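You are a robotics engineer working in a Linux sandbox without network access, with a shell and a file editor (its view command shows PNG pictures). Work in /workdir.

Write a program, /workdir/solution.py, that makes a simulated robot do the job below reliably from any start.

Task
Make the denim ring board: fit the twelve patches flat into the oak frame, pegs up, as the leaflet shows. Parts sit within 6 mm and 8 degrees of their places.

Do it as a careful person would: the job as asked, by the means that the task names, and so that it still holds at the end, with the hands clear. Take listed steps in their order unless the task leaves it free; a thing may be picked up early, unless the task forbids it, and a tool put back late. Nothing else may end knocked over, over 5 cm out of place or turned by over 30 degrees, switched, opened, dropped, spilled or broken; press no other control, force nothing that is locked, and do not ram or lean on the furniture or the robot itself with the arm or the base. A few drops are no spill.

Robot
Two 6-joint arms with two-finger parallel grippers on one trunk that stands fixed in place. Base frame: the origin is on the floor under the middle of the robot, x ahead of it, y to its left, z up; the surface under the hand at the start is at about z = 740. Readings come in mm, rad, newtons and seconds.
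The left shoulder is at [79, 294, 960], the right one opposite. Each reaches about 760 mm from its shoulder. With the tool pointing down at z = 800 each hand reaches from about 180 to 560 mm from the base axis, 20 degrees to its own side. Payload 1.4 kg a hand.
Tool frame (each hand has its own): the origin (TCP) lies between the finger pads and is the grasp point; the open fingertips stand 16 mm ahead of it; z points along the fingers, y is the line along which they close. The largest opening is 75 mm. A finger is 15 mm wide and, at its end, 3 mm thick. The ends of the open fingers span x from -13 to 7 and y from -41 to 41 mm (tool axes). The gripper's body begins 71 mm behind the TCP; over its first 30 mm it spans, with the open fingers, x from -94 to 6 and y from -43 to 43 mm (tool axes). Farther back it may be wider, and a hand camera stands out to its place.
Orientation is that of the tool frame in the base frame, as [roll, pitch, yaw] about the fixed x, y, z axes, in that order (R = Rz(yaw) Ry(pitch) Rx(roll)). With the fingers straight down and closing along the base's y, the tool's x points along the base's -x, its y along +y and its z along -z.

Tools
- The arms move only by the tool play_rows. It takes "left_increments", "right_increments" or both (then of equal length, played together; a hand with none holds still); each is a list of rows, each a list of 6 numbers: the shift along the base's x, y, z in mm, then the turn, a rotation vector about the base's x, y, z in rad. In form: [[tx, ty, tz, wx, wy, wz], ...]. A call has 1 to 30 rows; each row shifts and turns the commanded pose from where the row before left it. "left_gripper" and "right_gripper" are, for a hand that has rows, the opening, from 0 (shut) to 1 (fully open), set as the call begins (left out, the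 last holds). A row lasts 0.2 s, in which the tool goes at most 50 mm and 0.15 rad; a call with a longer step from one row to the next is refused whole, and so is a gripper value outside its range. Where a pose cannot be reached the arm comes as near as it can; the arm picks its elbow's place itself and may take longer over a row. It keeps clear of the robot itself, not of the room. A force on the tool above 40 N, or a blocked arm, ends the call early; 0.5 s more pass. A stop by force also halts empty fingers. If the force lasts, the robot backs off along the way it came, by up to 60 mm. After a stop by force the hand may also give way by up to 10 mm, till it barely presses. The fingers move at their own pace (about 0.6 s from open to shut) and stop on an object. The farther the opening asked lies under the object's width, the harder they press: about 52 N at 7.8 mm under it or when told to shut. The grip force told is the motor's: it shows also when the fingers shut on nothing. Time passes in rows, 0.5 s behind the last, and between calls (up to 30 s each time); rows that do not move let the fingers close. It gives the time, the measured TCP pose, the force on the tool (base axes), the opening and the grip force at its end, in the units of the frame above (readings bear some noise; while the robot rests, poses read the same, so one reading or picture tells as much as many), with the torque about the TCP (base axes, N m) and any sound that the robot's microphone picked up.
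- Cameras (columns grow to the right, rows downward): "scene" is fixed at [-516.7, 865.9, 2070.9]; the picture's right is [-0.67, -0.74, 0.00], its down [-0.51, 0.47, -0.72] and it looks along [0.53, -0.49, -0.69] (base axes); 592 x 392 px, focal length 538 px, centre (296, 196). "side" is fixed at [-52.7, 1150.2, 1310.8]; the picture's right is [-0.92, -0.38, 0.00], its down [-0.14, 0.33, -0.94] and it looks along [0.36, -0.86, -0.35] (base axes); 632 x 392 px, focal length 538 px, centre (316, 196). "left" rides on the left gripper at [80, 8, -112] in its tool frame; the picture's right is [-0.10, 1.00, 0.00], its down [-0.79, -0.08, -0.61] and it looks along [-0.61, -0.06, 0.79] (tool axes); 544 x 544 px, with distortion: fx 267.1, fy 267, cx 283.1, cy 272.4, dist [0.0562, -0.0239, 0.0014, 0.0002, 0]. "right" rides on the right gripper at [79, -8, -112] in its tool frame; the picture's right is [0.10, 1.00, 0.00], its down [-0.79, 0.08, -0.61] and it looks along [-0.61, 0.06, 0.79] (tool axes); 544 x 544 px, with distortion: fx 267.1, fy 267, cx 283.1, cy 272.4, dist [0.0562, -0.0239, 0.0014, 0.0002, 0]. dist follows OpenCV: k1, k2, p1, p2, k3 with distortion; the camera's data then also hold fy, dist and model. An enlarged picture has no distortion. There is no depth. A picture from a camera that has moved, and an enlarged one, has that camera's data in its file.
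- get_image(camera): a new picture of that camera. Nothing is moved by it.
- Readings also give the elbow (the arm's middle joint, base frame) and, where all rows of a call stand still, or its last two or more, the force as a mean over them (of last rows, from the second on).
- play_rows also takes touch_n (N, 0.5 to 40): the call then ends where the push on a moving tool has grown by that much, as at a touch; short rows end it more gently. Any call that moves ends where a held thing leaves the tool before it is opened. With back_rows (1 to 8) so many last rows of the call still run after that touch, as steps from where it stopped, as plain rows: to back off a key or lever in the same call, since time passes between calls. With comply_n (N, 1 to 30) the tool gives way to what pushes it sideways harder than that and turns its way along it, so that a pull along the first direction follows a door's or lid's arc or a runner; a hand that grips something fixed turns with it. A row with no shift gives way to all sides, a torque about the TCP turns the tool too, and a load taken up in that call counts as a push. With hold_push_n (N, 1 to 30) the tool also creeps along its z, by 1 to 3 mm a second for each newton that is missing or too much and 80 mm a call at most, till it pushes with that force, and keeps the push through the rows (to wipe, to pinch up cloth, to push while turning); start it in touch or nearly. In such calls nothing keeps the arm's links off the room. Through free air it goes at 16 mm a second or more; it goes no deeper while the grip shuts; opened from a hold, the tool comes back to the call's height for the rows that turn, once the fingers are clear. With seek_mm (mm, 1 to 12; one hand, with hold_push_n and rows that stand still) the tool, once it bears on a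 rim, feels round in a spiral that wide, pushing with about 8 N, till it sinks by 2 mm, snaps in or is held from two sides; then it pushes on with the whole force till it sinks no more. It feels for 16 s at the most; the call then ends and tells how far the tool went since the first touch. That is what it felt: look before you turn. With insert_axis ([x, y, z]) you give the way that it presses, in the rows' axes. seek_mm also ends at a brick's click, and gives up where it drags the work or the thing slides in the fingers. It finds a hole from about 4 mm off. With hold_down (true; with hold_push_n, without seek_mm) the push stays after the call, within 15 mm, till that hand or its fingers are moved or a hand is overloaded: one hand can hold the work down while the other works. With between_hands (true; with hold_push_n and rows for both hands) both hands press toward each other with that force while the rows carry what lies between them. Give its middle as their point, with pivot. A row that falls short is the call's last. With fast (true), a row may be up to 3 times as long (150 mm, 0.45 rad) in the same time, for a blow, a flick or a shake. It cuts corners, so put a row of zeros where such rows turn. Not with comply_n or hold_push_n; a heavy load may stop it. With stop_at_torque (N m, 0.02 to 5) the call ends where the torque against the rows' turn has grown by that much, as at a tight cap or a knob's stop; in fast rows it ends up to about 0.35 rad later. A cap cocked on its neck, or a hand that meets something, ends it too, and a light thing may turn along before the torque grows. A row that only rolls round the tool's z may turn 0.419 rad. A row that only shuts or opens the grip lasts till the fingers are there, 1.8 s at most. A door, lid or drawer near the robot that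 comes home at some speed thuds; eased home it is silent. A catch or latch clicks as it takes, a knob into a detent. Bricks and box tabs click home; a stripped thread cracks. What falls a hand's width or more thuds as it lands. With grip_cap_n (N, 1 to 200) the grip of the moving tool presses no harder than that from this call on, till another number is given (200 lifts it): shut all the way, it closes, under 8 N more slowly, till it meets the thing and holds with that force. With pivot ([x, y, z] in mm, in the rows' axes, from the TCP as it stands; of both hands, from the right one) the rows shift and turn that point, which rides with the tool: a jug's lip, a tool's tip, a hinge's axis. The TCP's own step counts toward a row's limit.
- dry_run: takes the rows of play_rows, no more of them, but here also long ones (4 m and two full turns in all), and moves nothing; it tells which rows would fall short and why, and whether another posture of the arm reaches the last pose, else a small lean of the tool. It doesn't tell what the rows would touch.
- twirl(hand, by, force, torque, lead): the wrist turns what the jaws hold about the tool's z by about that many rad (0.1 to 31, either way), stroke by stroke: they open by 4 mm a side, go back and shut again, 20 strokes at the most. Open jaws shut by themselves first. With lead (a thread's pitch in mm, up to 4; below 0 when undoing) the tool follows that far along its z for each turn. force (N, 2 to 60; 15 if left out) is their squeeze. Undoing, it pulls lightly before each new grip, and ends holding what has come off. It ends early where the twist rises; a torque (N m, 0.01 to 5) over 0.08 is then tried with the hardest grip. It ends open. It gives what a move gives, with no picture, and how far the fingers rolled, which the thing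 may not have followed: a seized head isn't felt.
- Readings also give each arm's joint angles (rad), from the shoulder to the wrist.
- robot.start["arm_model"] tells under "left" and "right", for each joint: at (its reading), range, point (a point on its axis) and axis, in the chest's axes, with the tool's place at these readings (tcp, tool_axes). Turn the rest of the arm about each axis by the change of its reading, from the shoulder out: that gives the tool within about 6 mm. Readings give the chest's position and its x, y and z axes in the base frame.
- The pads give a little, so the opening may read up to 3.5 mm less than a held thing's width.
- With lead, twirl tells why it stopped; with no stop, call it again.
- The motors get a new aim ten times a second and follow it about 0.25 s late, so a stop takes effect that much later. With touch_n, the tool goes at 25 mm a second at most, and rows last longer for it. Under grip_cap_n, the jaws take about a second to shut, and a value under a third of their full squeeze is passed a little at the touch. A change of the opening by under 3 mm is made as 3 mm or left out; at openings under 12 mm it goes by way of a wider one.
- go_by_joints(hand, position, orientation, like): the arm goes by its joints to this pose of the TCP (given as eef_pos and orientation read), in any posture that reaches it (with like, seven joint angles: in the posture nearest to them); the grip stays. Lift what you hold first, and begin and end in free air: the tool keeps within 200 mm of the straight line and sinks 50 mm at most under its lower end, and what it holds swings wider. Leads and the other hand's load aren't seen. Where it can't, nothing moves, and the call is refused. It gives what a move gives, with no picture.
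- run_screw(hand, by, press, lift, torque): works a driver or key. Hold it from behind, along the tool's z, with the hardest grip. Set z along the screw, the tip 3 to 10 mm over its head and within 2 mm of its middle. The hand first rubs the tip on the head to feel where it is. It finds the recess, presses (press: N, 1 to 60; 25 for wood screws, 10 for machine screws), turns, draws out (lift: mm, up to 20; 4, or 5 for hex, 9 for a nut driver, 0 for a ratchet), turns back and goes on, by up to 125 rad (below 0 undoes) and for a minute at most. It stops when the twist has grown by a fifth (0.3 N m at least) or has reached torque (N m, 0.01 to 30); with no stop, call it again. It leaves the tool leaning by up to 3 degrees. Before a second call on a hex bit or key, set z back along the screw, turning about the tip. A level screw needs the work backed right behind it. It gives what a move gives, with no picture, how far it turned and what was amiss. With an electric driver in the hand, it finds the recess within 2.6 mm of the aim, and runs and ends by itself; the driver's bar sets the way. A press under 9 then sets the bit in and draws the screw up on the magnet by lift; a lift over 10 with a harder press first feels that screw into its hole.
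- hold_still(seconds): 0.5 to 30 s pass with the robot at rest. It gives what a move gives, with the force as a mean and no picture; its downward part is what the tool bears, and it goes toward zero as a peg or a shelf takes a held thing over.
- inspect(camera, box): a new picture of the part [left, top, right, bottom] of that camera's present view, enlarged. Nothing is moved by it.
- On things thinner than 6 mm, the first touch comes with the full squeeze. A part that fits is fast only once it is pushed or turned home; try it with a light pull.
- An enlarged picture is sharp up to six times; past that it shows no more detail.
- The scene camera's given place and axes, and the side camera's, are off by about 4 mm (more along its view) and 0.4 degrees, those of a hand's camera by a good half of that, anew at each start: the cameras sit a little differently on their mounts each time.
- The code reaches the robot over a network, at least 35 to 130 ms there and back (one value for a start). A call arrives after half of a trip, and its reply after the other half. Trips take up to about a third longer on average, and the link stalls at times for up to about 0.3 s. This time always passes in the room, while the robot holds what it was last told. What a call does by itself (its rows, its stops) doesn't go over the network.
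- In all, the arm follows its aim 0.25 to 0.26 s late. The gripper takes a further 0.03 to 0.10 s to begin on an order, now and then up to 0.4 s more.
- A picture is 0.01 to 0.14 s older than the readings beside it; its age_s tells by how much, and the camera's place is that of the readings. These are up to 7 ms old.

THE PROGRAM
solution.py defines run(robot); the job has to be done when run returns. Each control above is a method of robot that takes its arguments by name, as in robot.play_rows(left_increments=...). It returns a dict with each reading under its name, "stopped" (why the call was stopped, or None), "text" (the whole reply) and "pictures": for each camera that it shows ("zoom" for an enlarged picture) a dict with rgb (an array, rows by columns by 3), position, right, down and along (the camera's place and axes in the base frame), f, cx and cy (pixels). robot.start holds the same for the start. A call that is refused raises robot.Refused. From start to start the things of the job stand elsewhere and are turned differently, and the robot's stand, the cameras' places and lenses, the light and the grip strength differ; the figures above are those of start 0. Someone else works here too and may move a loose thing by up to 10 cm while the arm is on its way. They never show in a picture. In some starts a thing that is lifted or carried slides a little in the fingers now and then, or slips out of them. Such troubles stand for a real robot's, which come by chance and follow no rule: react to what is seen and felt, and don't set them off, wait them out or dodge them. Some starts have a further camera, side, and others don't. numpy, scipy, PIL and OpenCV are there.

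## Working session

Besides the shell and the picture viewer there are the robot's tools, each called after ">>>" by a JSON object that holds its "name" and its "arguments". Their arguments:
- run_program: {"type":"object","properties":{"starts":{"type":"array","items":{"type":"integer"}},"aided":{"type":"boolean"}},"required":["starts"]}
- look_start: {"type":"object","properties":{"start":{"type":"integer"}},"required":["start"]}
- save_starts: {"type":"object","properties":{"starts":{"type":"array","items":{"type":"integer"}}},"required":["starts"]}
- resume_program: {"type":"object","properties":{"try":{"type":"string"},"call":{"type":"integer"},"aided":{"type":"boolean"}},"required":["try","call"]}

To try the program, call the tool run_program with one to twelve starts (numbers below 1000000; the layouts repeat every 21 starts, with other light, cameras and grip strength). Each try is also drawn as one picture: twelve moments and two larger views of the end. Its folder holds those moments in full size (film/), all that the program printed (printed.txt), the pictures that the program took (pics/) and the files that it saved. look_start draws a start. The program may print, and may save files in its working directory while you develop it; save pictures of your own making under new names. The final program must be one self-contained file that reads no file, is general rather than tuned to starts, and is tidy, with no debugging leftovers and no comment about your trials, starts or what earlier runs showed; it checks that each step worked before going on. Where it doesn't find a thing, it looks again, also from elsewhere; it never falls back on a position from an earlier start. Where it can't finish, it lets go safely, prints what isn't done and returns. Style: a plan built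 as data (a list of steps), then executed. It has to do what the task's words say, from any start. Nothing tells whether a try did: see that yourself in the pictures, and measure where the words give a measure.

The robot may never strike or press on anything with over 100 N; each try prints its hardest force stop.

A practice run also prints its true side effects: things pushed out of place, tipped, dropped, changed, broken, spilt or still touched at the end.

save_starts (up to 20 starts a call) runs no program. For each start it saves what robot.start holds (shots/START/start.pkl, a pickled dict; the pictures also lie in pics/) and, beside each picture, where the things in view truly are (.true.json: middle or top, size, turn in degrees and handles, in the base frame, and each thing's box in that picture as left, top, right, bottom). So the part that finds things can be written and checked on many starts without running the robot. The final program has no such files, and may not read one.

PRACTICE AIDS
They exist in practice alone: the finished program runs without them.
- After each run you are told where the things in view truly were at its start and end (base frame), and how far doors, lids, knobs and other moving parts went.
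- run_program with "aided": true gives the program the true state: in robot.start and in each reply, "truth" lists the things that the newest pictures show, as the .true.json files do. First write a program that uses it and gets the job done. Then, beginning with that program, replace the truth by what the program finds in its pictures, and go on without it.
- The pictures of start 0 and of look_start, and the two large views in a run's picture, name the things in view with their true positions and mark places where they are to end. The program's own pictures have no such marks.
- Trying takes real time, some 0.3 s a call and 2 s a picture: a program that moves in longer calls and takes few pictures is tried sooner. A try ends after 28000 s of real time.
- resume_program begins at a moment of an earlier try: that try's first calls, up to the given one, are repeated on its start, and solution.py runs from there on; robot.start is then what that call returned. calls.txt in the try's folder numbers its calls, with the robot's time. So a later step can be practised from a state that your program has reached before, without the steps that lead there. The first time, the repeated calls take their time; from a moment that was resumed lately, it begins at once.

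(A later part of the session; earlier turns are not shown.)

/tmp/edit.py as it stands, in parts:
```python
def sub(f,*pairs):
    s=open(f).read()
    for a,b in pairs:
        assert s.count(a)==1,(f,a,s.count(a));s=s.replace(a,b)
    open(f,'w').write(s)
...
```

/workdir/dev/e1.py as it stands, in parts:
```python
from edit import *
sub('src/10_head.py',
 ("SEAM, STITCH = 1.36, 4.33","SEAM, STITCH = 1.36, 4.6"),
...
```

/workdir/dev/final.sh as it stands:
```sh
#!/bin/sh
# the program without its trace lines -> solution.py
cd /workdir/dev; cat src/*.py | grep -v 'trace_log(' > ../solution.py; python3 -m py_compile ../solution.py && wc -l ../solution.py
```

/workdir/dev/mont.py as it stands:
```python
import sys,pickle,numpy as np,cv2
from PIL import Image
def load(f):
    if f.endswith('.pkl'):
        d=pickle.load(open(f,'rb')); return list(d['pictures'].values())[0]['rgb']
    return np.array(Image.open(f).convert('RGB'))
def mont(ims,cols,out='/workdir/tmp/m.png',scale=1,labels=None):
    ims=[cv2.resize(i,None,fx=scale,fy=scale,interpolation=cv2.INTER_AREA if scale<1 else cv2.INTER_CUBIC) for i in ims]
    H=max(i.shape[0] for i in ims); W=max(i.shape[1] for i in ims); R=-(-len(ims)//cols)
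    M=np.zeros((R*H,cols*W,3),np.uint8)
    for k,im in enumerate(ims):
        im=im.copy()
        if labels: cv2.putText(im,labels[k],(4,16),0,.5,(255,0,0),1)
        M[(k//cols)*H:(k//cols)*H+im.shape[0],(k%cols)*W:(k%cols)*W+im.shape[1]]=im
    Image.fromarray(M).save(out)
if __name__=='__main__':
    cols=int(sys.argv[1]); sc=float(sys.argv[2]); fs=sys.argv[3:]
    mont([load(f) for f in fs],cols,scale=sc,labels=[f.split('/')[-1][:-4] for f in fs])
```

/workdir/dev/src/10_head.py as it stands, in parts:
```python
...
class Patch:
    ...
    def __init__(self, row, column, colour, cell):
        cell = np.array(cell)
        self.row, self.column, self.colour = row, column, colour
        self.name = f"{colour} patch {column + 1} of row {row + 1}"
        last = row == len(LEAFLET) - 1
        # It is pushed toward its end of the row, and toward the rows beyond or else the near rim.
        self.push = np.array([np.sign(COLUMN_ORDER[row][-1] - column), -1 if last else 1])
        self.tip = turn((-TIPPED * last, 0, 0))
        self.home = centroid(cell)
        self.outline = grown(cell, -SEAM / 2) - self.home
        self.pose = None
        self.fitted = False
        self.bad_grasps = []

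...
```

```bash
cd /workdir/dev; grep -n "\.column" *.py | head; python3 - <<'E'
from edit import sub
sub('src/10_head.py',("self.row, self.column, self.colour = row, column, colour","self.row, self.colour = row, colour"))
E
./final.sh; cat hook.py | head -60
```

```text
e1.py:224:    if kind == "fit":'''),('''        s = f1(a[1][:3, 3] - [*a[0].home''','''        s = "#%d " % (a[0].row * 4 + a[0].column) + f1(a[1][:3, 3] - [*a[0].home'''))
e5.py:103:sub('hook.py',('''    elif kind == "carry":''','''    elif kind == "carry" and isinstance(a[1], Pull): s = "%s #%d PULL cost %.1f %s z %s from %s" % (a[0].colour, a[0].row * 4 + a[0].column, a[1].cost, a[1].hand, f1(a[1].tool[:3, [0, 2]].T * 10), f1([*a[0].pose[:3, 3], yaw_of(a[0].pose) / DEG]))
ed2.py:39:        t = true_pose(a[0]); s = "#%d " % (a[0].row * 4 + a[0].column) + f1([*a[1][:3, 3], yaw_of(a[1]) / DEG, lean_of(a[1]) / DEG]) + (" TRUE" + f1([*t["centre"][:2], t["foot_top_z"][0], t["yaw"], t["tilt"]]) if t else "")
exp_zoom.py:14:                    trace_log("zoom", patch.row * 4 + patch.column)
hook.py:28:    a, b = SIZES[11 - patch.row * 4 - patch.column]
hook.py:44:        t = true_pose(a[0]); s = "#%d " % (a[0].row * 4 + a[0].column) + f1([*a[1][:3, 3], yaw_of(a[1]) / DEG, lean_of(a[1]) / DEG]) + (" TRUE" + f1([*t["centre"][:2], t["foot_top_z"][0], t["yaw"], t["tilt"]]) if t else "")
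hook.py:46:        s = "#%d " % (a[0].row * 4 + a[0].column) + f1(a[1][:3, 3] - [*a[0].home, FLOOR]) + f1(turn_vector(a[1][:3, :3]) / DEG)
hook.py:54:    elif kind == "carry" and isinstance(a[1], Drag): s = "%s #%d DRAG cost %.1f %s bank %.0f way %s from %s" % (a[0].colour, a[0].row * 4 + a[0].column, a[1].cost, a[1].hand, np.arcsin(a[1].tool[2, 1]) / DEG, f1(a[1].way), f1([*a[0].pose[:3, 3], yaw_of(a[0].pose) / DEG]))
hook.py:55:    elif kind == "carry": s = "%s #%d cost %.1f %s hd %.0f tilt %.0f from %s to %s" % (a[0].colour, a[0].row * 4 + a[0].column, a[1].cost, a[1].hand, heading_of(a[1].tool) / DEG, np.arccos(-a[1].tool[2, 2]) / DEG, f1([*a[0].pose[:3, 3], yaw_of(a[0].pose) / DEG, lean_of(a[0].pose) / DEG]), "frame" if a[1].goal[2, 3] > 746 else f1(a[1].goal[:2, 3]))
replay.py:16:    a,b=SIZES[11-patch.row*4-patch.column]
1809 ../solution.py


# ======== dev hook
import pickle, time, traceback
np.set_printoptions(precision=2, suppress=True, linewidth=200)
class Tap:
    def __init__(s, r):
        s.r, s.start, s.Refused, s.log = r, r.start, r.Refused, []
        s.keep("start", {}, r.start)
    def keep(s, name, kw, rep):
        d = dict(rep); d["pictures"] = {k: {a: b for a, b in p.items() if a != "rgb"} for k, p in (rep.get("pictures") or {}).items()}
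        s.log.append((name, kw, d)); s.last = rep
        if "truth" in rep: s.truth = rep["truth"]
    def __getattr__(s, name):
        def call(**kw):
            try: rep = getattr(s.r, name)(**kw)
            except s.Refused as e:
                s.log.append((name, kw, {"refused": str(e)})); raise
            s.keep(name, kw, rep)
            if "as the arm can" in rep.get("text", ""): trace_log("SHORT", rep["text"].split("as the arm can:")[1].split("\n")[0][:120])
            if rep.get("stopped"): trace_log("STOP", rep["stopped"])
            return rep
        return call
OUT = open("trace.txt", "w")
def f1(a): return "[" + " ".join("%.1f" % x for x in np.ravel(a)) + "]"
def true_pose(patch):
    SIZES = [(69,47),(77,54),(71,58),(57,63),(53,84),(69,76),(79,67),(77,56),(67,52),(75,56),(79,62),(57,65)]
    a, b = SIZES[11 - patch.row * 4 - patch.column]
    for t in getattr(TAP, "truth", None) or []:
        if "denim patch" in t["name"] and abs(t["size"][0] - a) + abs(t["size"][1] - b) < 1.5: return t
def trace_log(kind, *a):
    s = ""
    if kind == "fit":
        if a[1].share > .9: return
        s = "share %.2f n %d" % (a[1].share, a[1].count)
    elif kind == "frame":
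        if a[0].share > .8: return
        s = "share %.2f n %d" % (a[0].share, a[0].count)
    elif kind == "held":
        d = np.r_[apply(a[2], 28 * UP) - apply(a[1], 28 * UP), offset(a[1], a[2])[3:] / DEG]
        if abs(d).max() < 2.5: return
        s = "CHANGE " + f1(d)
    elif kind == "found":
        t = true_pose(a[0]); s = "#%d " % (a[0].row * 4 + a[0].column) + f1([*a[1][:3, 3], yaw_of(a[1]) / DEG, lean_of(a[1]) / DEG]) + (" TRUE" + f1([*t["centre"][:2], t["foot_top_z"][0], t["yaw"], t["tilt"]]) if t else "")
    elif kind in ("sight", "seat"):
        s = "#%d " % (a[0].row * 4 + a[0].column) + f1(a[1][:3, 3] - [*a[0].home, FLOOR]) + f1(turn_vector(a[1][:3, :3]) / DEG)
        t = true_pose(a[0])
        if t:
            fr = [x for n, k, r in TAP.log for x in r.get("truth") or [] if x["name"] == "oak frame"][0]
            q = apply(inverse(flat_pose(*fr["centre"], fr["yaw"] * DEG)), t["centre"])[:2] - a[0].home - (a[0].outline.min(0) + a[0].outline.max(0)) / 2
            s += " TRUE" + f1([*q, t["foot_top_z"][0] - 740, t["foot_top_z"][1] - 740, t["yaw"] - fr["yaw"], t["tilt"]])
    elif kind == "at peg": s = f1(offset(a[1], a[0].pose)[:3]) + " lag %.0f" % a[0].lag + " F" + f1(next(r[a[0].hand + "_contact_force"] for n, k, r in TAP.log[::-1] if a[0].hand + "_contact_force" in r))
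    elif kind == "way": s = f1(a[0]) + f1(a[1]) + f1(a[2])
    elif kind == "carry" and isinstance(a[1], Drag): s = "%s #%d DRAG cost %.1f %s bank %.0f way %s from %s" % (a[0].colour, a[0].row * 4 + a[0].column, a[1].cost, a[1].hand, np.arcsin(a[1].tool[2, 1]) / DEG, f1(a[1].way), f1([*a[0].pose[:3, 3], yaw_of(a[0].pose) / DEG]))
    elif kind == "carry": s = "%s #%d cost %.1f %s hd %.0f tilt %.0f from %s to %s" % (a[0].colour, a[0].row * 4 + a[0].column, a[1].cost, a[1].hand, heading_of(a[1].tool) / DEG, np.arccos(-a[1].tool[2, 2]) / DEG, f1([*a[0].pose[:3, 3], yaw_of(a[0].pose) / DEG, lean_of(a[0].pose) / DEG]), "frame" if a[1].goal[2, 3] > 746 else f1(a[1].goal[:2, 3]))
    else: s = " ".join(getattr(x, "name", None) or str(x) for x in a)
    print(len(TAP.log) - 1, kind, s, file=OUT, flush=True)
    if kind in ("trouble", "found", "STOP", "TAKEN", "DROPPED"): print(len(TAP.log) - 1, kind, s)
_run = run
def run(robot):
```

>>> {"name": "run_program", "arguments": {"starts": [20,1008,1009,1010,1011,1012,1013,1014,1015,1016,1017,1018]}}

```text
start 20: the program ran to its end; ended at 757 s after 636 calls; force stops 0; side effects: none; picture: runs/033_start20/film.png
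truly, at the start (base frame, mm): dark denim patch middle [460.0, -304.0, 758.0], turned -107.0 degrees; pale denim patch middle [600.0, 232.0, 758.0], turned -160.0 degrees; grey denim patch middle [265.0, -209.0, 758.0], turned 37.0 degrees; cream denim patch middle [347.0, 221.0, 758.0], turned 171.0 degrees; grey denim patch middle [261.0, 246.0, 758.0], turned 16.0 degrees; cream denim patch middle [544.0, -435.0, 758.0], turned -164.0 degrees; dark denim patch middle [486.0, 212.0, 758.0], turned -5.0 degrees; pale denim patch middle [304.0, 13.0, 758.0], turned 6.0 degrees; pale denim patch middle [759.0, -328.0, 758.0], turned 93.0 degrees; dark denim patch middle [713.0, 302.0, 758.0], turned -172.0 degrees; cream denim patch middle [642.0, -302.0, 758.0], turned -104.0 degrees; grey denim patch middle [467.0, 308.0, 758.0], turned 84.0 degrees; oak frame middle [510.0, -20.0, 749.0], turned -90.0 degrees
truly, at the end (base frame, mm): dark denim patch middle [447.0, 62.0, 767.0], turned -90.0 degrees; pale denim patch middle [450.0, 4.0, 767.0], turned -90.0 degrees; grey denim patch middle [452.0, -56.0, 767.0], turned -90.0 degrees; cream denim patch middle [458.0, -108.0, 767.0], turned -90.0 degrees; grey denim patch middle [511.0, 69.0, 767.0], turned -90.0 degrees; cream denim patch middle [510.0, 23.0, 767.0], turned -90.0 degrees; dark denim patch middle [512.0, -36.0, 767.0], turned -90.0 degrees; pale denim patch middle [511.0, -98.0, 767.0], turned -90.0 degrees; pale denim patch middle [573.0, 63.0, 767.0], turned -90.0 degrees; dark denim patch middle [572.0, 7.0, 767.0], turned -90.0 degrees; cream denim patch middle [568.0, -58.0, 767.0], turned -90.0 degrees; grey denim patch middle [567.0, -108.0, 767.0], turned -90.0 degrees; red square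 mop pad middle [480.0, 595.0, 753.0], turned -100.0 degrees; teal square mop pad middle [477.0, 670.0, 753.0], turned -82.0 degrees; red square mop pad middle [555.0, 592.0, 753.0], turned -76.0 degrees
All twelve patches lie flat at their places.

start 1008: the program ran to its end; ended at 756 s after 630 calls; force stops 0; side effects: none; picture: runs/033_start1008/film.png
truly, at the start (base frame, mm): dark denim patch middle [501.0, -233.0, 758.0], turned 42.0 degrees; pale denim patch middle [621.0, 365.0, 758.0], turned -27.0 degrees; grey denim patch middle [477.0, -405.0, 758.0], turned -71.0 degrees; cream denim patch middle [314.0, -36.0, 758.0], turned -130.0 degrees; grey denim patch middle [527.0, 392.0, 758.0], turned 173.0 degrees; cream denim patch middle [350.0, -409.0, 758.0], turned 163.0 degrees; dark denim patch middle [511.0, 182.0, 758.0], turned -94.0 degrees; pale denim patch middle [293.0, -271.0, 758.0], turned -133.0 degrees; pale denim patch middle [774.0, -365.0, 758.0], turned 80.0 degrees; dark denim patch middle [362.0, 217.0, 758.0], turned -145.0 degrees; cream denim patch middle [699.0, -207.0, 758.0], turned -173.0 degrees; grey denim patch middle [369.0, 345.0, 758.0], turned 141.0 degrees; oak frame middle [510.0, -20.0, 749.0], turned -90.0 degrees
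truly, at the end (base frame, mm): dark denim patch middle [446.0, 61.0, 767.0], turned -90.0 degrees; pale denim patch middle [451.0, 5.0, 767.0], turned -90.0 degrees; grey denim patch middle [452.0, -61.0, 767.0], turned -90.0 degrees; cream denim patch middle [458.0, -109.0, 767.0], turned -90.0 degrees; grey denim patch middle [511.0, 69.0, 767.0], turned -90.0 degrees; cream denim patch middle [510.0, 24.0, 767.0], turned -90.0 degrees; dark denim patch middle [512.0, -38.0, 767.0], turned -90.0 degrees; pale denim patch middle [511.0, -99.0, 767.0], turned -90.0 degrees; pale denim patch middle [573.0, 62.0, 767.0], turned -90.0 degrees; dark denim patch middle [572.0, 4.0, 767.0], turned -90.0 degrees; cream denim patch middle [568.0, -58.0, 767.0], turned -90.0 degrees; grey denim patch middle [567.0, -109.0, 767.0], turned -90.0 degrees; red square mop pad middle [480.0, 595.0, 753.0], turned -100.0 degrees; teal square mop pad middle [477.0, 670.0, 753.0], turned -82.0 degrees; red square mop pad middle [555.0, 592.0, 753.0], turned -76.0 degrees
All twelve patches lie flat at their places.

start 1009: the program ran to its end; ended at 764 s after 624 calls; force stops 0; side effects: none; picture: runs/033_start1009/film.png
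truly, at the start (base frame, mm): dark denim patch middle [544.0, -309.0, 758.0], turned 47.0 degrees; pale denim patch middle [659.0, 107.0, 758.0], turned -146.0 degrees; grey denim patch middle [579.0, -421.0, 758.0], turned -59.0 degrees; cream denim patch middle [445.0, 82.0, 758.0], turned 147.0 degrees; grey denim patch middle [752.0, 240.0, 758.0], turned 126.0 degrees; cream denim patch middle [473.0, -477.0, 758.0], turned -70.0 degrees; dark denim patch middle [551.0, 146.0, 758.0], turned -78.0 degrees; pale denim patch middle [310.0, -401.0, 758.0], turned 26.0 degrees; pale denim patch middle [427.0, -346.0, 758.0], turned 160.0 degrees; dark denim patch middle [548.0, 279.0, 758.0], turned 46.0 degrees; cream denim patch middle [720.0, -449.0, 758.0], turned 20.0 degrees; grey denim patch middle [332.0, 101.0, 758.0], turned 96.0 degrees; oak frame middle [510.0, -120.0, 749.0], turned -90.0 degrees
truly, at the end (base frame, mm): dark denim patch middle [446.0, -38.0, 767.0], turned -90.0 degrees; pale denim patch middle [450.0, -96.0, 767.0], turned -89.0 degrees; grey denim patch middle [452.0, -157.0, 767.0], turned -90.0 degrees; cream denim patch middle [457.0, -208.0, 767.0], turned -90.0 degrees; grey denim patch middle [511.0, -30.0, 767.0], turned -90.0 degrees; cream denim patch middle [510.0, -75.0, 767.0], turned -90.0 degrees; dark denim patch middle [512.0, -135.0, 767.0], turned -90.0 degrees; pale denim patch middle [511.0, -198.0, 767.0], turned -90.0 degrees; pale denim patch middle [573.0, -38.0, 767.0], turned -90.0 degrees; dark denim patch middle [572.0, -93.0, 767.0], turned -90.0 degrees; cream denim patch middle [568.0, -158.0, 767.0], turned -90.0 degrees; grey denim patch middle [567.0, -208.0, 767.0], turned -90.0 degrees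; red square mop pad middle [480.0, 495.0, 753.0], turned -100.0 degrees; teal square mop pad middle [477.0, 570.0, 753.0], turned -82.0 degrees; red square mop pad middle [555.0, 492.0, 753.0], turned -76.0 degrees; teal square mop pad middle [553.0, 568.0, 753.0], turned -85.0 degrees
All twelve patches lie flat at their places.

start 1010: the program ran to its end; ended at 743 s after 595 calls; force stops 0; side effects: none; picture: runs/033_start1010/film.png
truly, at the start (base frame, mm): dark denim patch middle [412.0, -148.0, 758.0], turned 65.0 degrees; pale denim patch middle [574.0, 485.0, 758.0], turned -70.0 degrees; grey denim patch middle [639.0, -333.0, 758.0], turned -115.0 degrees; cream denim patch middle [364.0, 345.0, 758.0], turned 30.0 degrees; grey denim patch middle [678.0, 428.0, 758.0], turned -91.0 degrees; cream denim patch middle [297.0, -305.0, 758.0], turned -172.0 degrees; dark denim patch middle [569.0, 275.0, 758.0], turned -169.0 degrees; pale denim patch middle [294.0, 62.0, 758.0], turned 118.0 degrees; pale denim patch middle [798.0, -245.0, 758.0], turned 96.0 degrees; dark denim patch middle [553.0, 378.0, 758.0], turned 48.0 degrees; cream denim patch middle [634.0, -188.0, 758.0], turned -109.0 degrees; grey denim patch middle [382.0, 449.0, 758.0], turned -84.0 degrees; oak frame middle [510.0, 80.0, 749.0], turned -90.0 degrees
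truly, at the end (base frame, mm): dark denim patch middle [447.0, 162.0, 767.0], turned -90.0 degrees; pale denim patch middle [450.0, 105.0, 767.0], turned -90.0 degrees; grey denim patch middle [452.0, 43.0, 767.0], turned -90.0 degrees; cream denim patch middle [457.0, -8.0, 767.0], turned -90.0 degrees; grey denim patch middle [511.0, 170.0, 767.0], turned -90.0 degrees; cream denim patch middle [510.0, 125.0, 767.0], turned -90.0 degrees; dark denim patch middle [512.0, 65.0, 767.0], turned -90.0 degrees; pale denim patch middle [511.0, 2.0, 767.0], turned -90.0 degrees; pale denim patch middle [573.0, 163.0, 767.0], turned -90.0 degrees; dark denim patch middle [572.0, 108.0, 767.0], turned -90.0 degrees; cream denim patch middle [568.0, 43.0, 767.0], turned -90.0 degrees; grey denim patch middle [567.0, -8.0, 767.0], turned -90.0 degrees
All twelve patches lie flat at their places.

start 1011: the program ran to its end; ended at 767 s after 643 calls; force stops 0; side effects: none; picture: runs/033_start1011/film.png
truly, at the start (base frame, mm): dark denim patch middle [292.0, -216.0, 758.0], turned 57.0 degrees; pale denim patch middle [661.0, 140.0, 758.0], turned -131.0 degrees; grey denim patch middle [464.0, -390.0, 758.0], turned 138.0 degrees; cream denim patch middle [382.0, 155.0, 758.0], turned -111.0 degrees; grey denim patch middle [646.0, 237.0, 758.0], turned -83.0 degrees; cream denim patch middle [336.0, -512.0, 758.0], turned 173.0 degrees; dark denim patch middle [542.0, 128.0, 758.0], turned 18.0 degrees; pale denim patch middle [722.0, -366.0, 758.0], turned 59.0 degrees; pale denim patch middle [570.0, -339.0, 758.0], turned 45.0 degrees; dark denim patch middle [507.0, 244.0, 758.0], turned -151.0 degrees; cream denim patch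 middle [428.0, -283.0, 758.0], turned 173.0 degrees; grey denim patch middle [573.0, 348.0, 758.0], turned -8.0 degrees; oak frame middle [510.0, -70.0, 749.0], turned -90.0 degrees; red square mop pad middle [480.0, 545.0, 753.0], turned -100.0 degrees
truly, at the end (base frame, mm): dark denim patch middle [446.0, 11.0, 767.0], turned -90.0 degrees; pale denim patch middle [450.0, -46.0, 767.0], turned -90.0 degrees; grey denim patch middle [452.0, -108.0, 767.0], turned -90.0 degrees; cream denim patch middle [458.0, -159.0, 767.0], turned -90.0 degrees; grey denim patch middle [511.0, 19.0, 767.0], turned -90.0 degrees; cream denim patch middle [510.0, -26.0, 767.0], turned -90.0 degrees; dark denim patch middle [512.0, -88.0, 767.0], turned -90.0 degrees; pale denim patch middle [511.0, -149.0, 767.0], turned -90.0 degrees; pale denim patch middle [573.0, 13.0, 767.0], turned -90.0 degrees; dark denim patch middle [572.0, -44.0, 767.0], turned -90.0 degrees; cream denim patch middle [568.0, -109.0, 767.0], turned -90.0 degrees; grey denim patch middle [567.0, -159.0, 767.0], turned -90.0 degrees; red square mop pad middle [480.0, 545.0, 753.0], turned -100.0 degrees; teal square mop pad middle [477.0, 620.0, 753.0], turned -82.0 degrees; red square mop pad middle [555.0, 542.0, 753.0], turned -76.0 degrees; teal square mop pad middle [553.0, 618.0, 753.0], turned -85.0 degrees
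All twelve patches lie flat at their places.

start 1012: the program ran to its end; ended at 782 s after 643 calls; force stops 0; side effects: none; picture: runs/033_start1012/film.png
truly, at the start (base frame, mm): dark denim patch middle [511.0, -310.0, 758.0], turned 8.0 degrees; pale denim patch middle [663.0, 110.0, 758.0], turned 128.0 degrees; grey denim patch middle [475.0, -475.0, 758.0], turned 39.0 degrees; cream denim patch middle [388.0, 138.0, 758.0], turned 160.0 degrees; grey denim patch middle [585.0, 268.0, 758.0], turned 100.0 degrees; cream denim patch middle [301.0, -493.0, 758.0], turned -15.0 degrees; dark denim patch middle [542.0, 154.0, 758.0], turned -98.0 degrees; pale denim patch middle [301.0, -292.0, 758.0], turned 4.0 degrees; pale denim patch middle [642.0, -585.0, 758.0], turned 26.0 degrees; dark denim patch middle [482.0, 277.0, 758.0], turned 91.0 degrees; cream denim patch middle [633.0, -377.0, 758.0], turned -98.0 degrees; grey denim patch middle [401.0, 241.0, 758.0], turned 99.0 degrees; oak frame middle [510.0, -120.0, 749.0], turned -90.0 degrees; red square mop pad middle [480.0, 495.0, 753.0], turned -100.0 degrees; red square mop pad middle [555.0, 492.0, 753.0], turned -76.0 degrees
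truly, at the end (base frame, mm): dark denim patch middle [446.0, -38.0, 767.0], turned -90.0 degrees; pale denim patch middle [450.0, -96.0, 767.0], turned -90.0 degrees; grey denim patch middle [452.0, -159.0, 767.0], turned -90.0 degrees; cream denim patch middle [458.0, -209.0, 767.0], turned -90.0 degrees; grey denim patch middle [511.0, -30.0, 767.0], turned -90.0 degrees; cream denim patch middle [510.0, -75.0, 767.0], turned -90.0 degrees; dark denim patch middle [512.0, -138.0, 767.0], turned -90.0 degrees; pale denim patch middle [511.0, -199.0, 767.0], turned -90.0 degrees; pale denim patch middle [573.0, -38.0, 767.0], turned -90.0 degrees; dark denim patch middle [571.0, -93.0, 767.0], turned -90.0 degrees; cream denim patch middle [568.0, -158.0, 767.0], turned -90.0 degrees; grey denim patch middle [567.0, -209.0, 767.0], turned -90.0 degrees; red square mop pad middle [480.0, 495.0, 753.0], turned -100.0 degrees; red square mop pad middle [555.0, 492.0, 753.0], turned -76.0 degrees
All twelve patches lie flat at their places.

start 1013: the program ran to its end; ended at 919 s after 749 calls; force stops 0; side effects: none; picture: runs/033_start1013/film.png
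truly, at the start (base frame, mm): dark denim patch middle [611.0, -386.0, 758.0], turned -168.0 degrees; pale denim patch middle [634.0, 307.0, 758.0], turned -88.0 degrees; grey denim patch middle [534.0, -131.0, 758.0], turned -136.0 degrees; cream denim patch middle [260.0, 218.0, 758.0], turned -98.0 degrees; grey denim patch middle [758.0, 387.0, 758.0], turned 95.0 degrees; cream denim patch middle [333.0, -317.0, 758.0], turned 24.0 degrees; dark denim patch middle [501.0, 320.0, 758.0], turned -11.0 degrees; pale denim patch middle [373.0, -177.0, 758.0], turned 174.0 degrees; pale denim patch middle [443.0, -317.0, 758.0], turned -7.0 degrees; dark denim patch middle [478.0, 456.0, 758.0], turned -50.0 degrees; cream denim patch middle [641.0, -167.0, 758.0], turned -87.0 degrees; grey denim patch middle [241.0, 318.0, 758.0], turned 16.0 degrees; oak frame middle [510.0, 80.0, 749.0], turned -90.0 degrees
truly, at the end (base frame, mm): dark denim patch middle [446.0, 162.0, 767.0], turned -90.0 degrees; pale denim patch middle [450.0, 105.0, 767.0], turned -90.0 degrees; grey denim patch middle [451.0, 42.0, 767.0], turned -90.0 degrees; cream denim patch middle [457.0, -9.0, 767.0], turned -90.0 degrees; grey denim patch middle [511.0, 169.0, 767.0], turned -90.0 degrees; cream denim patch middle [510.0, 124.0, 767.0], turned -91.0 degrees; dark denim patch middle [512.0, 63.0, 767.0], turned -90.0 degrees; pale denim patch middle [511.0, 2.0, 767.0], turned -90.0 degrees; pale denim patch middle [573.0, 162.0, 767.0], turned -90.0 degrees; dark denim patch middle [572.0, 107.0, 767.0], turned -90.0 degrees; cream denim patch middle [568.0, 44.0, 767.0], turned -90.0 degrees; grey denim patch middle [567.0, -9.0, 767.0], turned -90.0 degrees
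All twelve patches lie flat at their places.

start 1014: the program ran to its end; ended at 788 s after 651 calls; force stops 0; side effects: none; picture: runs/033_start1014/film.png
truly, at the start (base frame, mm): dark denim patch middle [512.0, -146.0, 758.0], turned -101.0 degrees; pale denim patch middle [674.0, 290.0, 758.0], turned -99.0 degrees; grey denim patch middle [561.0, -275.0, 758.0], turned 28.0 degrees; cream denim patch middle [336.0, 207.0, 758.0], turned -10.0 degrees; grey denim patch middle [718.0, 482.0, 758.0], turned -47.0 degrees; cream denim patch middle [444.0, -299.0, 758.0], turned -99.0 degrees; dark denim patch middle [557.0, 277.0, 758.0], turned 3.0 degrees; pale denim patch middle [262.0, -224.0, 758.0], turned -73.0 degrees; pale denim patch middle [753.0, -317.0, 758.0], turned 61.0 degrees; dark denim patch middle [585.0, 471.0, 758.0], turned -171.0 degrees; cream denim patch middle [658.0, -157.0, 758.0], turned -103.0 degrees; grey denim patch middle [369.0, 483.0, 758.0], turned -7.0 degrees; oak frame middle [510.0, 80.0, 749.0], turned -90.0 degrees
truly, at the end (base frame, mm): dark denim patch middle [445.0, 163.0, 767.0], turned -90.0 degrees; pale denim patch middle [448.0, 106.0, 767.0], turned -90.0 degrees; grey denim patch middle [454.0, 41.0, 767.0], turned -90.0 degrees; cream denim patch middle [455.0, -7.0, 767.0], turned -90.0 degrees; grey denim patch middle [510.0, 171.0, 767.0], turned -90.0 degrees; cream denim patch middle [509.0, 126.0, 767.0], turned -90.0 degrees; dark denim patch middle [511.0, 64.0, 767.0], turned -90.0 degrees; pale denim patch middle [510.0, 3.0, 767.0], turned -91.0 degrees; pale denim patch middle [572.0, 164.0, 767.0], turned -90.0 degrees; dark denim patch middle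 [570.0, 107.0, 767.0], turned -90.0 degrees; cream denim patch middle [567.0, 44.0, 767.0], turned -90.0 degrees; grey denim patch middle [566.0, -7.0, 767.0], turned -90.0 degrees; red square mop pad middle [480.0, 695.0, 753.0], turned -100.0 degrees
All twelve patches lie flat at their places.

start 1015: the program ran to its end; ended at 908 s after 747 calls; force stops 0; side effects: none; picture: runs/033_start1015/film.png
truly, at the start (base frame, mm): dark denim patch middle [400.0, -314.0, 758.0], turned -11.0 degrees; pale denim patch middle [680.0, 154.0, 758.0], turned -66.0 degrees; grey denim patch middle [674.0, -283.0, 758.0], turned 86.0 degrees; cream denim patch middle [567.0, 143.0, 758.0], turned -85.0 degrees; grey denim patch middle [794.0, 193.0, 758.0], turned 100.0 degrees; cream denim patch middle [483.0, -434.0, 758.0], turned 53.0 degrees; dark denim patch middle [512.0, 298.0, 758.0], turned -69.0 degrees; pale denim patch middle [339.0, -147.0, 758.0], turned -139.0 degrees; pale denim patch middle [566.0, -614.0, 758.0], turned 57.0 degrees; dark denim patch middle [291.0, 0.0, 758.0], turned 50.0 degrees; cream denim patch middle [611.0, -413.0, 758.0], turned -77.0 degrees; grey denim patch middle [360.0, 311.0, 758.0], turned 39.0 degrees; oak frame middle [510.0, -120.0, 749.0], turned -90.0 degrees
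truly, at the end (base frame, mm): dark denim patch middle [446.0, -38.0, 767.0], turned -90.0 degrees; pale denim patch middle [450.0, -96.0, 767.0], turned -89.0 degrees; grey denim patch middle [454.0, -159.0, 767.0], turned -90.0 degrees; cream denim patch middle [458.0, -208.0, 767.0], turned -90.0 degrees; grey denim patch middle [511.0, -30.0, 767.0], turned -90.0 degrees; cream denim patch middle [510.0, -75.0, 767.0], turned -90.0 degrees; dark denim patch middle [512.0, -138.0, 767.0], turned -90.0 degrees; pale denim patch middle [511.0, -198.0, 767.0], turned -90.0 degrees; pale denim patch middle [573.0, -37.0, 767.0], turned -90.0 degrees; dark denim patch middle [571.0, -92.0, 767.0], turned -90.0 degrees; cream denim patch middle [568.0, -156.0, 767.0], turned -90.0 degrees; grey denim patch middle [567.0, -208.0, 767.0], turned -90.0 degrees; red square mop pad middle [480.0, 495.0, 753.0], turned -100.0 degrees; teal square mop pad middle [477.0, 570.0, 753.0], turned -82.0 degrees; red square mop pad middle [555.0, 492.0, 753.0], turned -76.0 degrees; teal square mop pad middle [553.0, 568.0, 753.0], turned -85.0 degrees
All twelve patches lie flat at their places.

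start 1016: the program ran to its end; ended at 107 s after 95 calls; force stops 0; side effects: none; picture: runs/033_start1016/film.png
truly, at the start (base frame, mm): dark denim patch middle [638.0, -449.0, 758.0], turned -93.0 degrees; pale denim patch middle [658.0, 198.0, 758.0], turned -90.0 degrees; grey denim patch middle [648.0, -274.0, 758.0], turned 133.0 degrees; cream denim patch middle [403.0, 200.0, 758.0], turned -126.0 degrees; grey denim patch middle [689.0, 359.0, 758.0], turned -28.0 degrees; cream denim patch middle [512.0, -246.0, 758.0], turned -95.0 degrees; dark denim patch middle [525.0, 306.0, 758.0], turned -60.0 degrees; pale denim patch middle [313.0, -48.0, 758.0], turned 30.0 degrees; pale denim patch middle [435.0, -376.0, 758.0], turned 0.0 degrees; dark denim patch middle [494.0, 474.0, 758.0], turned -81.0 degrees; cream denim patch middle [363.0, -271.0, 758.0], turned 38.0 degrees; grey denim patch middle [296.0, 357.0, 758.0], turned -32.0 degrees; oak frame middle [510.0, -20.0, 749.0], turned -90.0 degrees
truly, at the end (base frame, mm): dark denim patch middle [638.0, -449.0, 758.0], turned -93.0 degrees; pale denim patch middle [658.0, 198.0, 758.0], turned -90.0 degrees; grey denim patch middle [648.0, -274.0, 758.0], turned 133.0 degrees; cream denim patch middle [403.0, 200.0, 758.0], turned -126.0 degrees; grey denim patch middle [689.0, 359.0, 758.0], turned -28.0 degrees; cream denim patch middle [512.0, -246.0, 758.0], turned -95.0 degrees; dark denim patch middle [525.0, 306.0, 758.0], turned -60.0 degrees; pale denim patch middle [313.0, -48.0, 758.0], turned 30.0 degrees; pale denim patch middle [435.0, -376.0, 758.0], turned 0.0 degrees; dark denim patch middle [494.0, 474.0, 758.0], turned -81.0 degrees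; cream denim patch middle [363.0, -271.0, 758.0], turned 38.0 degrees; grey denim patch middle [230.0, 355.0, 759.0], turned -36.0 degrees; red square mop pad middle [480.0, 595.0, 753.0], turned -100.0 degrees; teal square mop pad middle [477.0, 670.0, 753.0], turned -82.0 degrees; red square mop pad middle [555.0, 592.0, 753.0], turned -76.0 degrees
Could not fit the grey patch 1 of row 1: no hand reaches it.
Not done: fit the grey patch 1 of row 1; fit the pale patch 4 of row 1; fit the dark patch 3 of row 1; fit the cream patch 2 of row 1; check row 1; fit the pale patch 1 of row 2; fit the grey patch 4 of row 2; fit the dark patch 2 of row 2; fit the cream patch 3 of row 2; check row 2; fit the cream patch 1 of row 3; fit the dark patch 4 of row 3; fit the pale patch 3 of row 3; fit the grey patch 2 of row 3; check row 3

start 1017: the program ran to its end; ended at 846 s after 643 calls; force stops 0; side effects: none; picture: runs/033_start1017/film.png
truly, at the start (base frame, mm): dark denim patch middle [251.0, -224.0, 758.0], turned -122.0 degrees; pale denim patch middle [520.0, 337.0, 758.0], turned 166.0 degrees; grey denim patch middle [579.0, -370.0, 758.0], turned -70.0 degrees; cream denim patch middle [648.0, 350.0, 758.0], turned 172.0 degrees; grey denim patch middle [671.0, 250.0, 758.0], turned 115.0 degrees; cream denim patch middle [406.0, -436.0, 758.0], turned -159.0 degrees; dark denim patch middle [491.0, 192.0, 758.0], turned 135.0 degrees; pale denim patch middle [501.0, -248.0, 758.0], turned 72.0 degrees; pale denim patch middle [657.0, -502.0, 758.0], turned -22.0 degrees; dark denim patch middle [501.0, 469.0, 758.0], turned -28.0 degrees; cream denim patch middle [717.0, -340.0, 758.0], turned 168.0 degrees; grey denim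 patch middle [315.0, 248.0, 758.0], turned -62.0 degrees; oak frame middle [510.0, -20.0, 749.0], turned -90.0 degrees; red square mop pad middle [480.0, 595.0, 753.0], turned -100.0 degrees
truly, at the end (base frame, mm): dark denim patch middle [446.0, 62.0, 767.0], turned -90.0 degrees; pale denim patch middle [450.0, 5.0, 767.0], turned -90.0 degrees; grey denim patch middle [452.0, -55.0, 767.0], turned -90.0 degrees; cream denim patch middle [458.0, -108.0, 767.0], turned -90.0 degrees; grey denim patch middle [511.0, 70.0, 767.0], turned -90.0 degrees; cream denim patch middle [510.0, 25.0, 767.0], turned -90.0 degrees; dark denim patch middle [512.0, -36.0, 767.0], turned -90.0 degrees; pale denim patch middle [511.0, -98.0, 767.0], turned -90.0 degrees; pale denim patch middle [573.0, 63.0, 767.0], turned -90.0 degrees; dark denim patch middle [572.0, 6.0, 767.0], turned -90.0 degrees; cream denim patch middle [568.0, -58.0, 767.0], turned -90.0 degrees; grey denim patch middle [567.0, -108.0, 767.0], turned -90.0 degrees; red square mop pad middle [480.0, 595.0, 753.0], turned -100.0 degrees; teal square mop pad middle [477.0, 670.0, 753.0], turned -82.0 degrees; red square mop pad middle [555.0, 592.0, 753.0], turned -76.0 degrees
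All twelve patches lie flat at their places.

start 1018: the program ran to its end; ended at 844 s after 649 calls; force stops 0; side effects: none; picture: runs/033_start1018/film.png
truly, at the start (base frame, mm): dark denim patch middle [308.0, -75.0, 758.0], turned 128.0 degrees; pale denim patch middle [667.0, 45.0, 758.0], turned 71.0 degrees; grey denim patch middle [651.0, -337.0, 758.0], turned -97.0 degrees; cream denim patch middle [261.0, 377.0, 758.0], turned -14.0 degrees; grey denim patch middle [593.0, 347.0, 758.0], turned -129.0 degrees; cream denim patch middle [286.0, -377.0, 758.0], turned 164.0 degrees; dark denim patch middle [308.0, 38.0, 758.0], turned 73.0 degrees; pale denim patch middle [406.0, -265.0, 758.0], turned -84.0 degrees; pale denim patch middle [535.0, -417.0, 758.0], turned 130.0 degrees; dark denim patch middle [454.0, 419.0, 758.0], turned -65.0 degrees; cream denim patch middle [542.0, -191.0, 758.0], turned 106.0 degrees; grey denim patch middle [730.0, 402.0, 758.0], turned -95.0 degrees; oak frame middle [510.0, 30.0, 749.0], turned -90.0 degrees
truly, at the end (base frame, mm): dark denim patch middle [447.0, 112.0, 767.0], turned -90.0 degrees; pale denim patch middle [452.0, 55.0, 767.0], turned -90.0 degrees; grey denim patch middle [452.0, -6.0, 767.0], turned -90.0 degrees; cream denim patch middle [456.0, -58.0, 767.0], turned -90.0 degrees; grey denim patch middle [511.0, 120.0, 767.0], turned -90.0 degrees; cream denim patch middle [510.0, 75.0, 767.0], turned -90.0 degrees; dark denim patch middle [512.0, 15.0, 767.0], turned -90.0 degrees; pale denim patch middle [511.0, -47.0, 767.0], turned -90.0 degrees; pale denim patch middle [573.0, 113.0, 767.0], turned -90.0 degrees; dark denim patch middle [572.0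, 58.0, 767.0], turned -90.0 degrees; cream denim patch middle [568.0, -8.0, 767.0], turned -90.0 degrees; grey denim patch middle [567.0, -58.0, 767.0], turned -90.0 degrees; red square mop pad middle [480.0, 645.0, 753.0], turned -100.0 degrees; red square mop pad middle [555.0, 642.0, 753.0], turned -76.0 degrees
All twelve patches lie flat at their places.
```

View /workdir/runs/033_start1016/film.png

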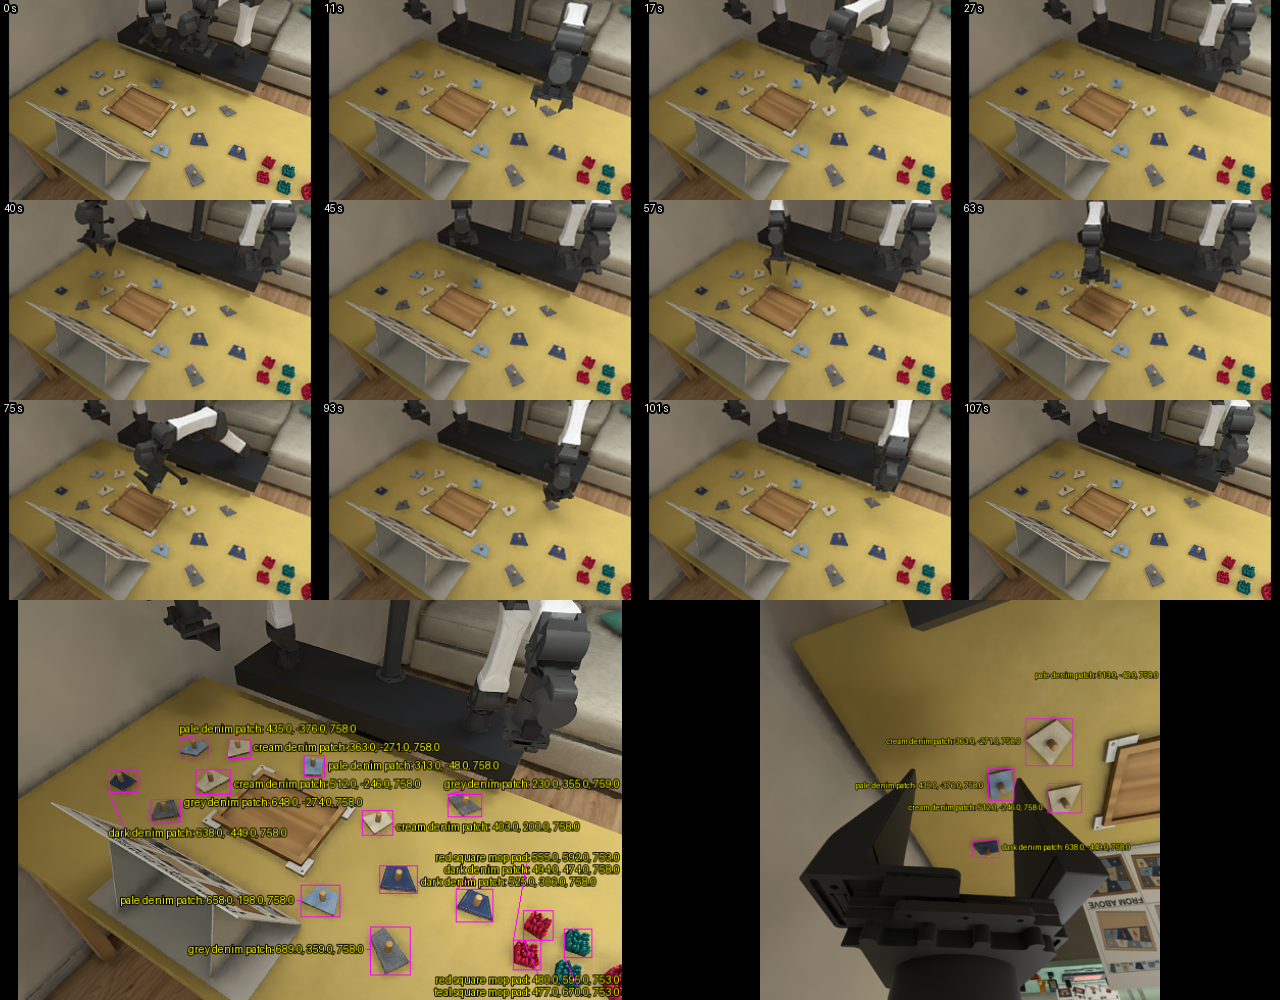

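View /workdir/runs/033_start20/film.png

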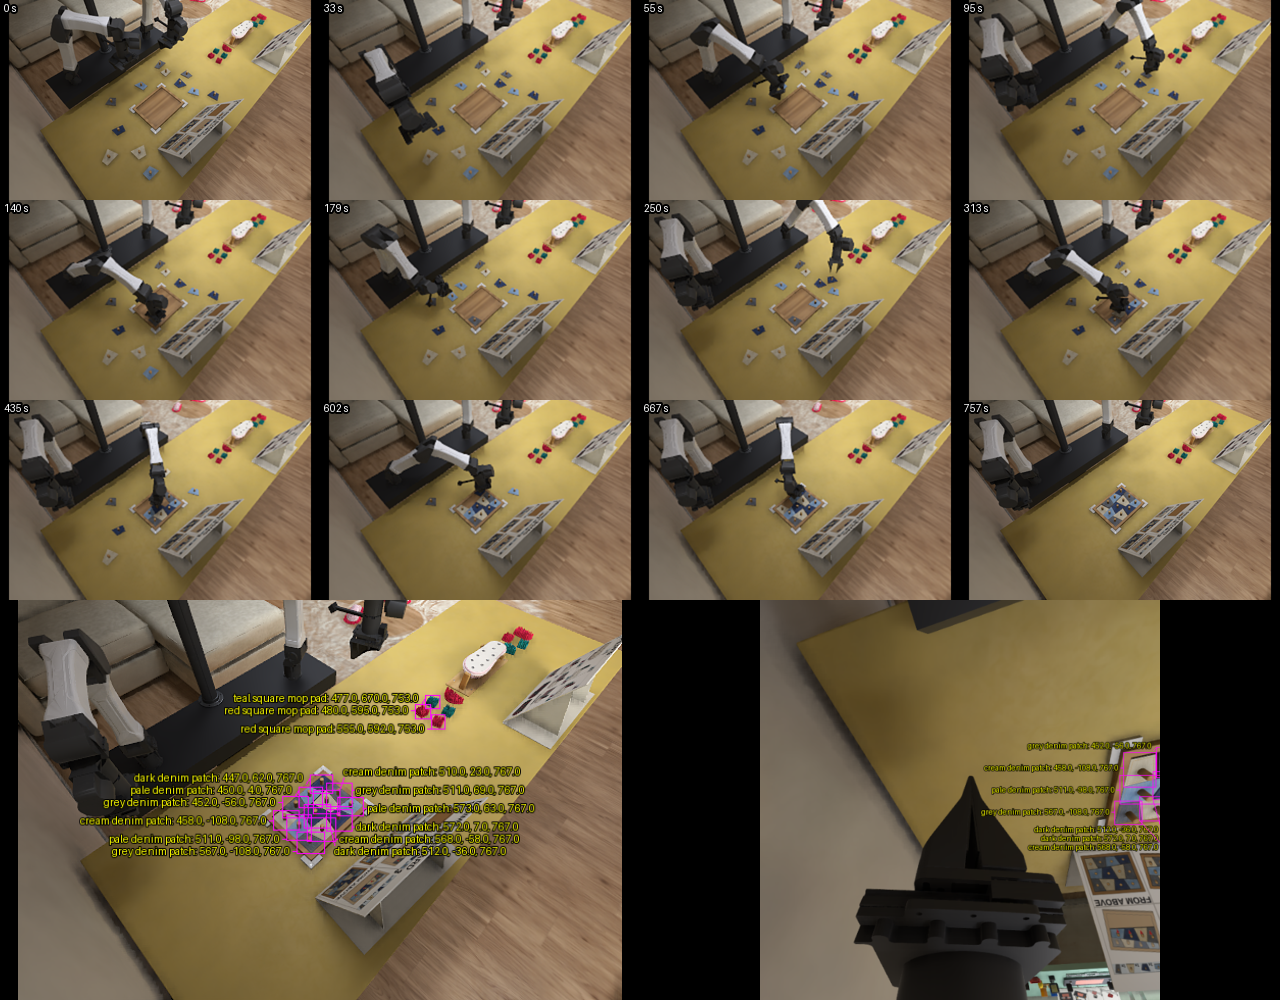

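```bash
cd /workdir/runs/033_start1016; ls . pics | head -80; cut -c1-170 calls.txt | tail -32; cat /workdir/dev/pic.py /workdir/dev/replay.py /workdir/dev/core.py
```

```text
.:
calls.txt
film
film.png
pics
printed.txt
solution.py

pics:
000_left.json
000_left.png
000_right.json
000_right.png
000_scene.json
000_scene.png
000_side.json
000_side.png
006_left.json
006_left.png
009_left.json
009_left.png
013_left.json
013_left.png
016_left.json
016_left.png
020_left.json
020_left.png
023_left.json
023_left.png
027_left.json
027_left.png
030_left.json
030_left.png
035_right.json
035_right.png
038_right.json
038_right.png
042_right.json
042_right.png
045_right.json
045_right.png
049_right.json
049_right.png
052_right.json
052_right.png
056_right.json
056_right.png
059_right.json
059_right.png
063_right.json
063_right.png
066_right.json
066_right.png
070_right.json
070_right.png
073_right.json
073_right.png
077_right.json
077_right.png
082_left.json
082_left.png
086_left.json
086_left.png
089_left.json
089_left.png
093_left.json
093_left.png
096_left.json
096_left.png
100_zoom.json
100_zoom.png
103_left.json
103_left.png
104_zoom.json
104_zoom.png
108_left.json
108_left.png
109_zoom.json
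109_zoom.png
64 62.8 s play_rows
65 63.8 s play_rows
66 63.9 s get_image
67 68.5 s play_rows
68 71.7 s play_rows
69 72.7 s play_rows
70 72.8 s get_image
71 74.8 s play_rows
72 75.8 s play_rows
73 75.8 s get_image
74 77.8 s play_rows
75 78.8 s play_rows
76 78.9 s get_image
77 81.1 s play_rows
78 82.1 s play_rows
79 82.2 s get_image
80 84.1 s play_rows
81 85.1 s play_rows
82 85.1 s get_image
83 93.4 s play_rows
84 94.3 s play_rows
85 94.4 s inspect
86 96.7 s play_rows
87 97.7 s play_rows
88 97.7 s get_image
89 97.9 s inspect
90 101.3 s play_rows
91 102.3 s play_rows
92 102.4 s get_image
93 102.5 s inspect
94 105.5 s play_rows
95 106.9 s play_rows
from core import *
import sys
log=loadrun(sys.argv[1]);cols=int(sys.argv[2]);sc=float(sys.argv[3]);ims=[];lab=[]
for c in map(int,sys.argv[4:]):
    for p in log[c][2].get('pictures',{}).values(): ims.append(withrgb(p)['rgb']);lab.append(str(c))
mont(ims,cols,scale=sc,labels=lab)
from core import *
class End(Exception): pass
class Replay:
    class Refused(Exception): pass
    def __init__(s,log,upto=10**9):
        s.log=log;s.i=0;s.upto=upto;s.start=s.fill(log[0][2])
    def fill(s,rep): return {**rep,'pictures':{k:withrgb(p) for k,p in rep.get('pictures',{}).items()}}
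    def __getattr__(s,name):
        def call(**kw):
            if s.i+1>=len(s.log) or s.i+1>s.upto: raise End()
            s.i+=1;n,k,rep=s.log[s.i];assert n==name,(s.i,n,name)
            return s.fill(rep)
        return call
SIZES = [(69,47),(77,54),(71,58),(57,63),(53,84),(69,76),(79,67),(77,56),(67,52),(75,56),(79,62),(57,65)]
def truth_of(truth,patch):
    a,b=SIZES[11-patch.row*4-patch.column]
    for t in truth or []:
        if "denim patch" in t["name"] and abs(t["size"][0]-a)+abs(t["size"][1]-b)<1.5: return t
def setup(run):
    """Workshop after calibration and recognition, from a run's first calls"""
    import core
    core.trace_log=lambda *a:None
    log=loadrun(run);r=Replay(log);shop=Workshop(r)
    for step in make_plan(shop)[:4]: step.action(*step.arguments)
    return log,shop,r
import glob as _g, pickle, os
for _f in sorted(_g.glob(os.path.dirname(os.path.abspath(__file__))+'/src/*.py')): exec(compile(open(_f).read(),_f,'exec'))
from mont import mont
np.set_printoptions(precision=2,suppress=True,linewidth=200)
def toolT(b,h): return pose(b[h+'_eef_pos'],Rotation.from_euler('xyz',b[h+'_orientation']).as_matrix())
def loadview(f,h=None):
    d=pickle.load(open(f,'rb'));k,p=list(d['pictures'].items())[0];h=h or k;b=d if h+'_eef_pos' in d else d['before']
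    return View(p,h,toolT(b,h),b[h+'_grip_width']),d
def startof(st): return pickle.load(open(f'/workdir/shots/{st}/start.pkl','rb'))
def overlay(view,items,sc=1,mask=None,gain=1.):
    im=np.clip(cv2.resize(view.rgb,None,fx=sc,fy=sc,interpolation=cv2.INTER_CUBIC)*gain,0,255).astype('uint8')
    for T,P,col in items:
        X=apply(T,P);ok=view.clear(X,mask)
        for u in (view.pixels(X)[ok]+.5)*sc-.5: cv2.circle(im,(int(u[0]*16),int(u[1]*16)),10,col,-1,cv2.LINE_AA,4)
    return im
from PIL import Image
def loadrun(d):
    """log entries with pictures filled in; views = [(call index, View)]"""
    d=d if d.startswith('/') else '/workdir/runs/'+d
    log=pickle.load(open(d+'/log.pk','rb'));files=[f for f in sorted(_g.glob(d+'/pics/*.png'),key=lambda f:int(f.split('/')[-1].split('_')[0])) if not f.split('/')[-1].startswith('000')]
    k=0
    for name,kw,rep in log:
        for cam,p in rep.get('pictures',{}).items():
            if name=='start': p['file']=f'{d}/pics/000_{cam}.png'
            else: p['file']=files[k];k+=1
    return log
def withrgb(p): return {**p,'rgb':np.array(Image.open(p['file']).convert('RGB'))}
def runviews(log):
    s=log[0][2];mount={h:inverse(toolT(s,h))@camera_pose(s['pictures'][h]) for h in HANDS};last=s;out=[];C={h:[] for h in HANDS}
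    for i,(name,kw,rep) in enumerate(log):
        if 'left_grip_width' in rep: last=rep
        if name in('get_image','inspect') and kw['camera'] in HANDS:
            h=kw['camera'];p=withrgb(list(rep['pictures'].values())[0])
            v=View(p,h,camera_pose(p)@inverse(mount[h]),last[h+'_grip_width'],p['f']/s['pictures'][h]['f'],np.median(C[h][:6],0) if len(C[h])>5 else None);C[h].append((v.table_hue,v.table_tint));v.call=i;v.truth=rep.get('truth');v.last=last;out.append(v)
    return out
```

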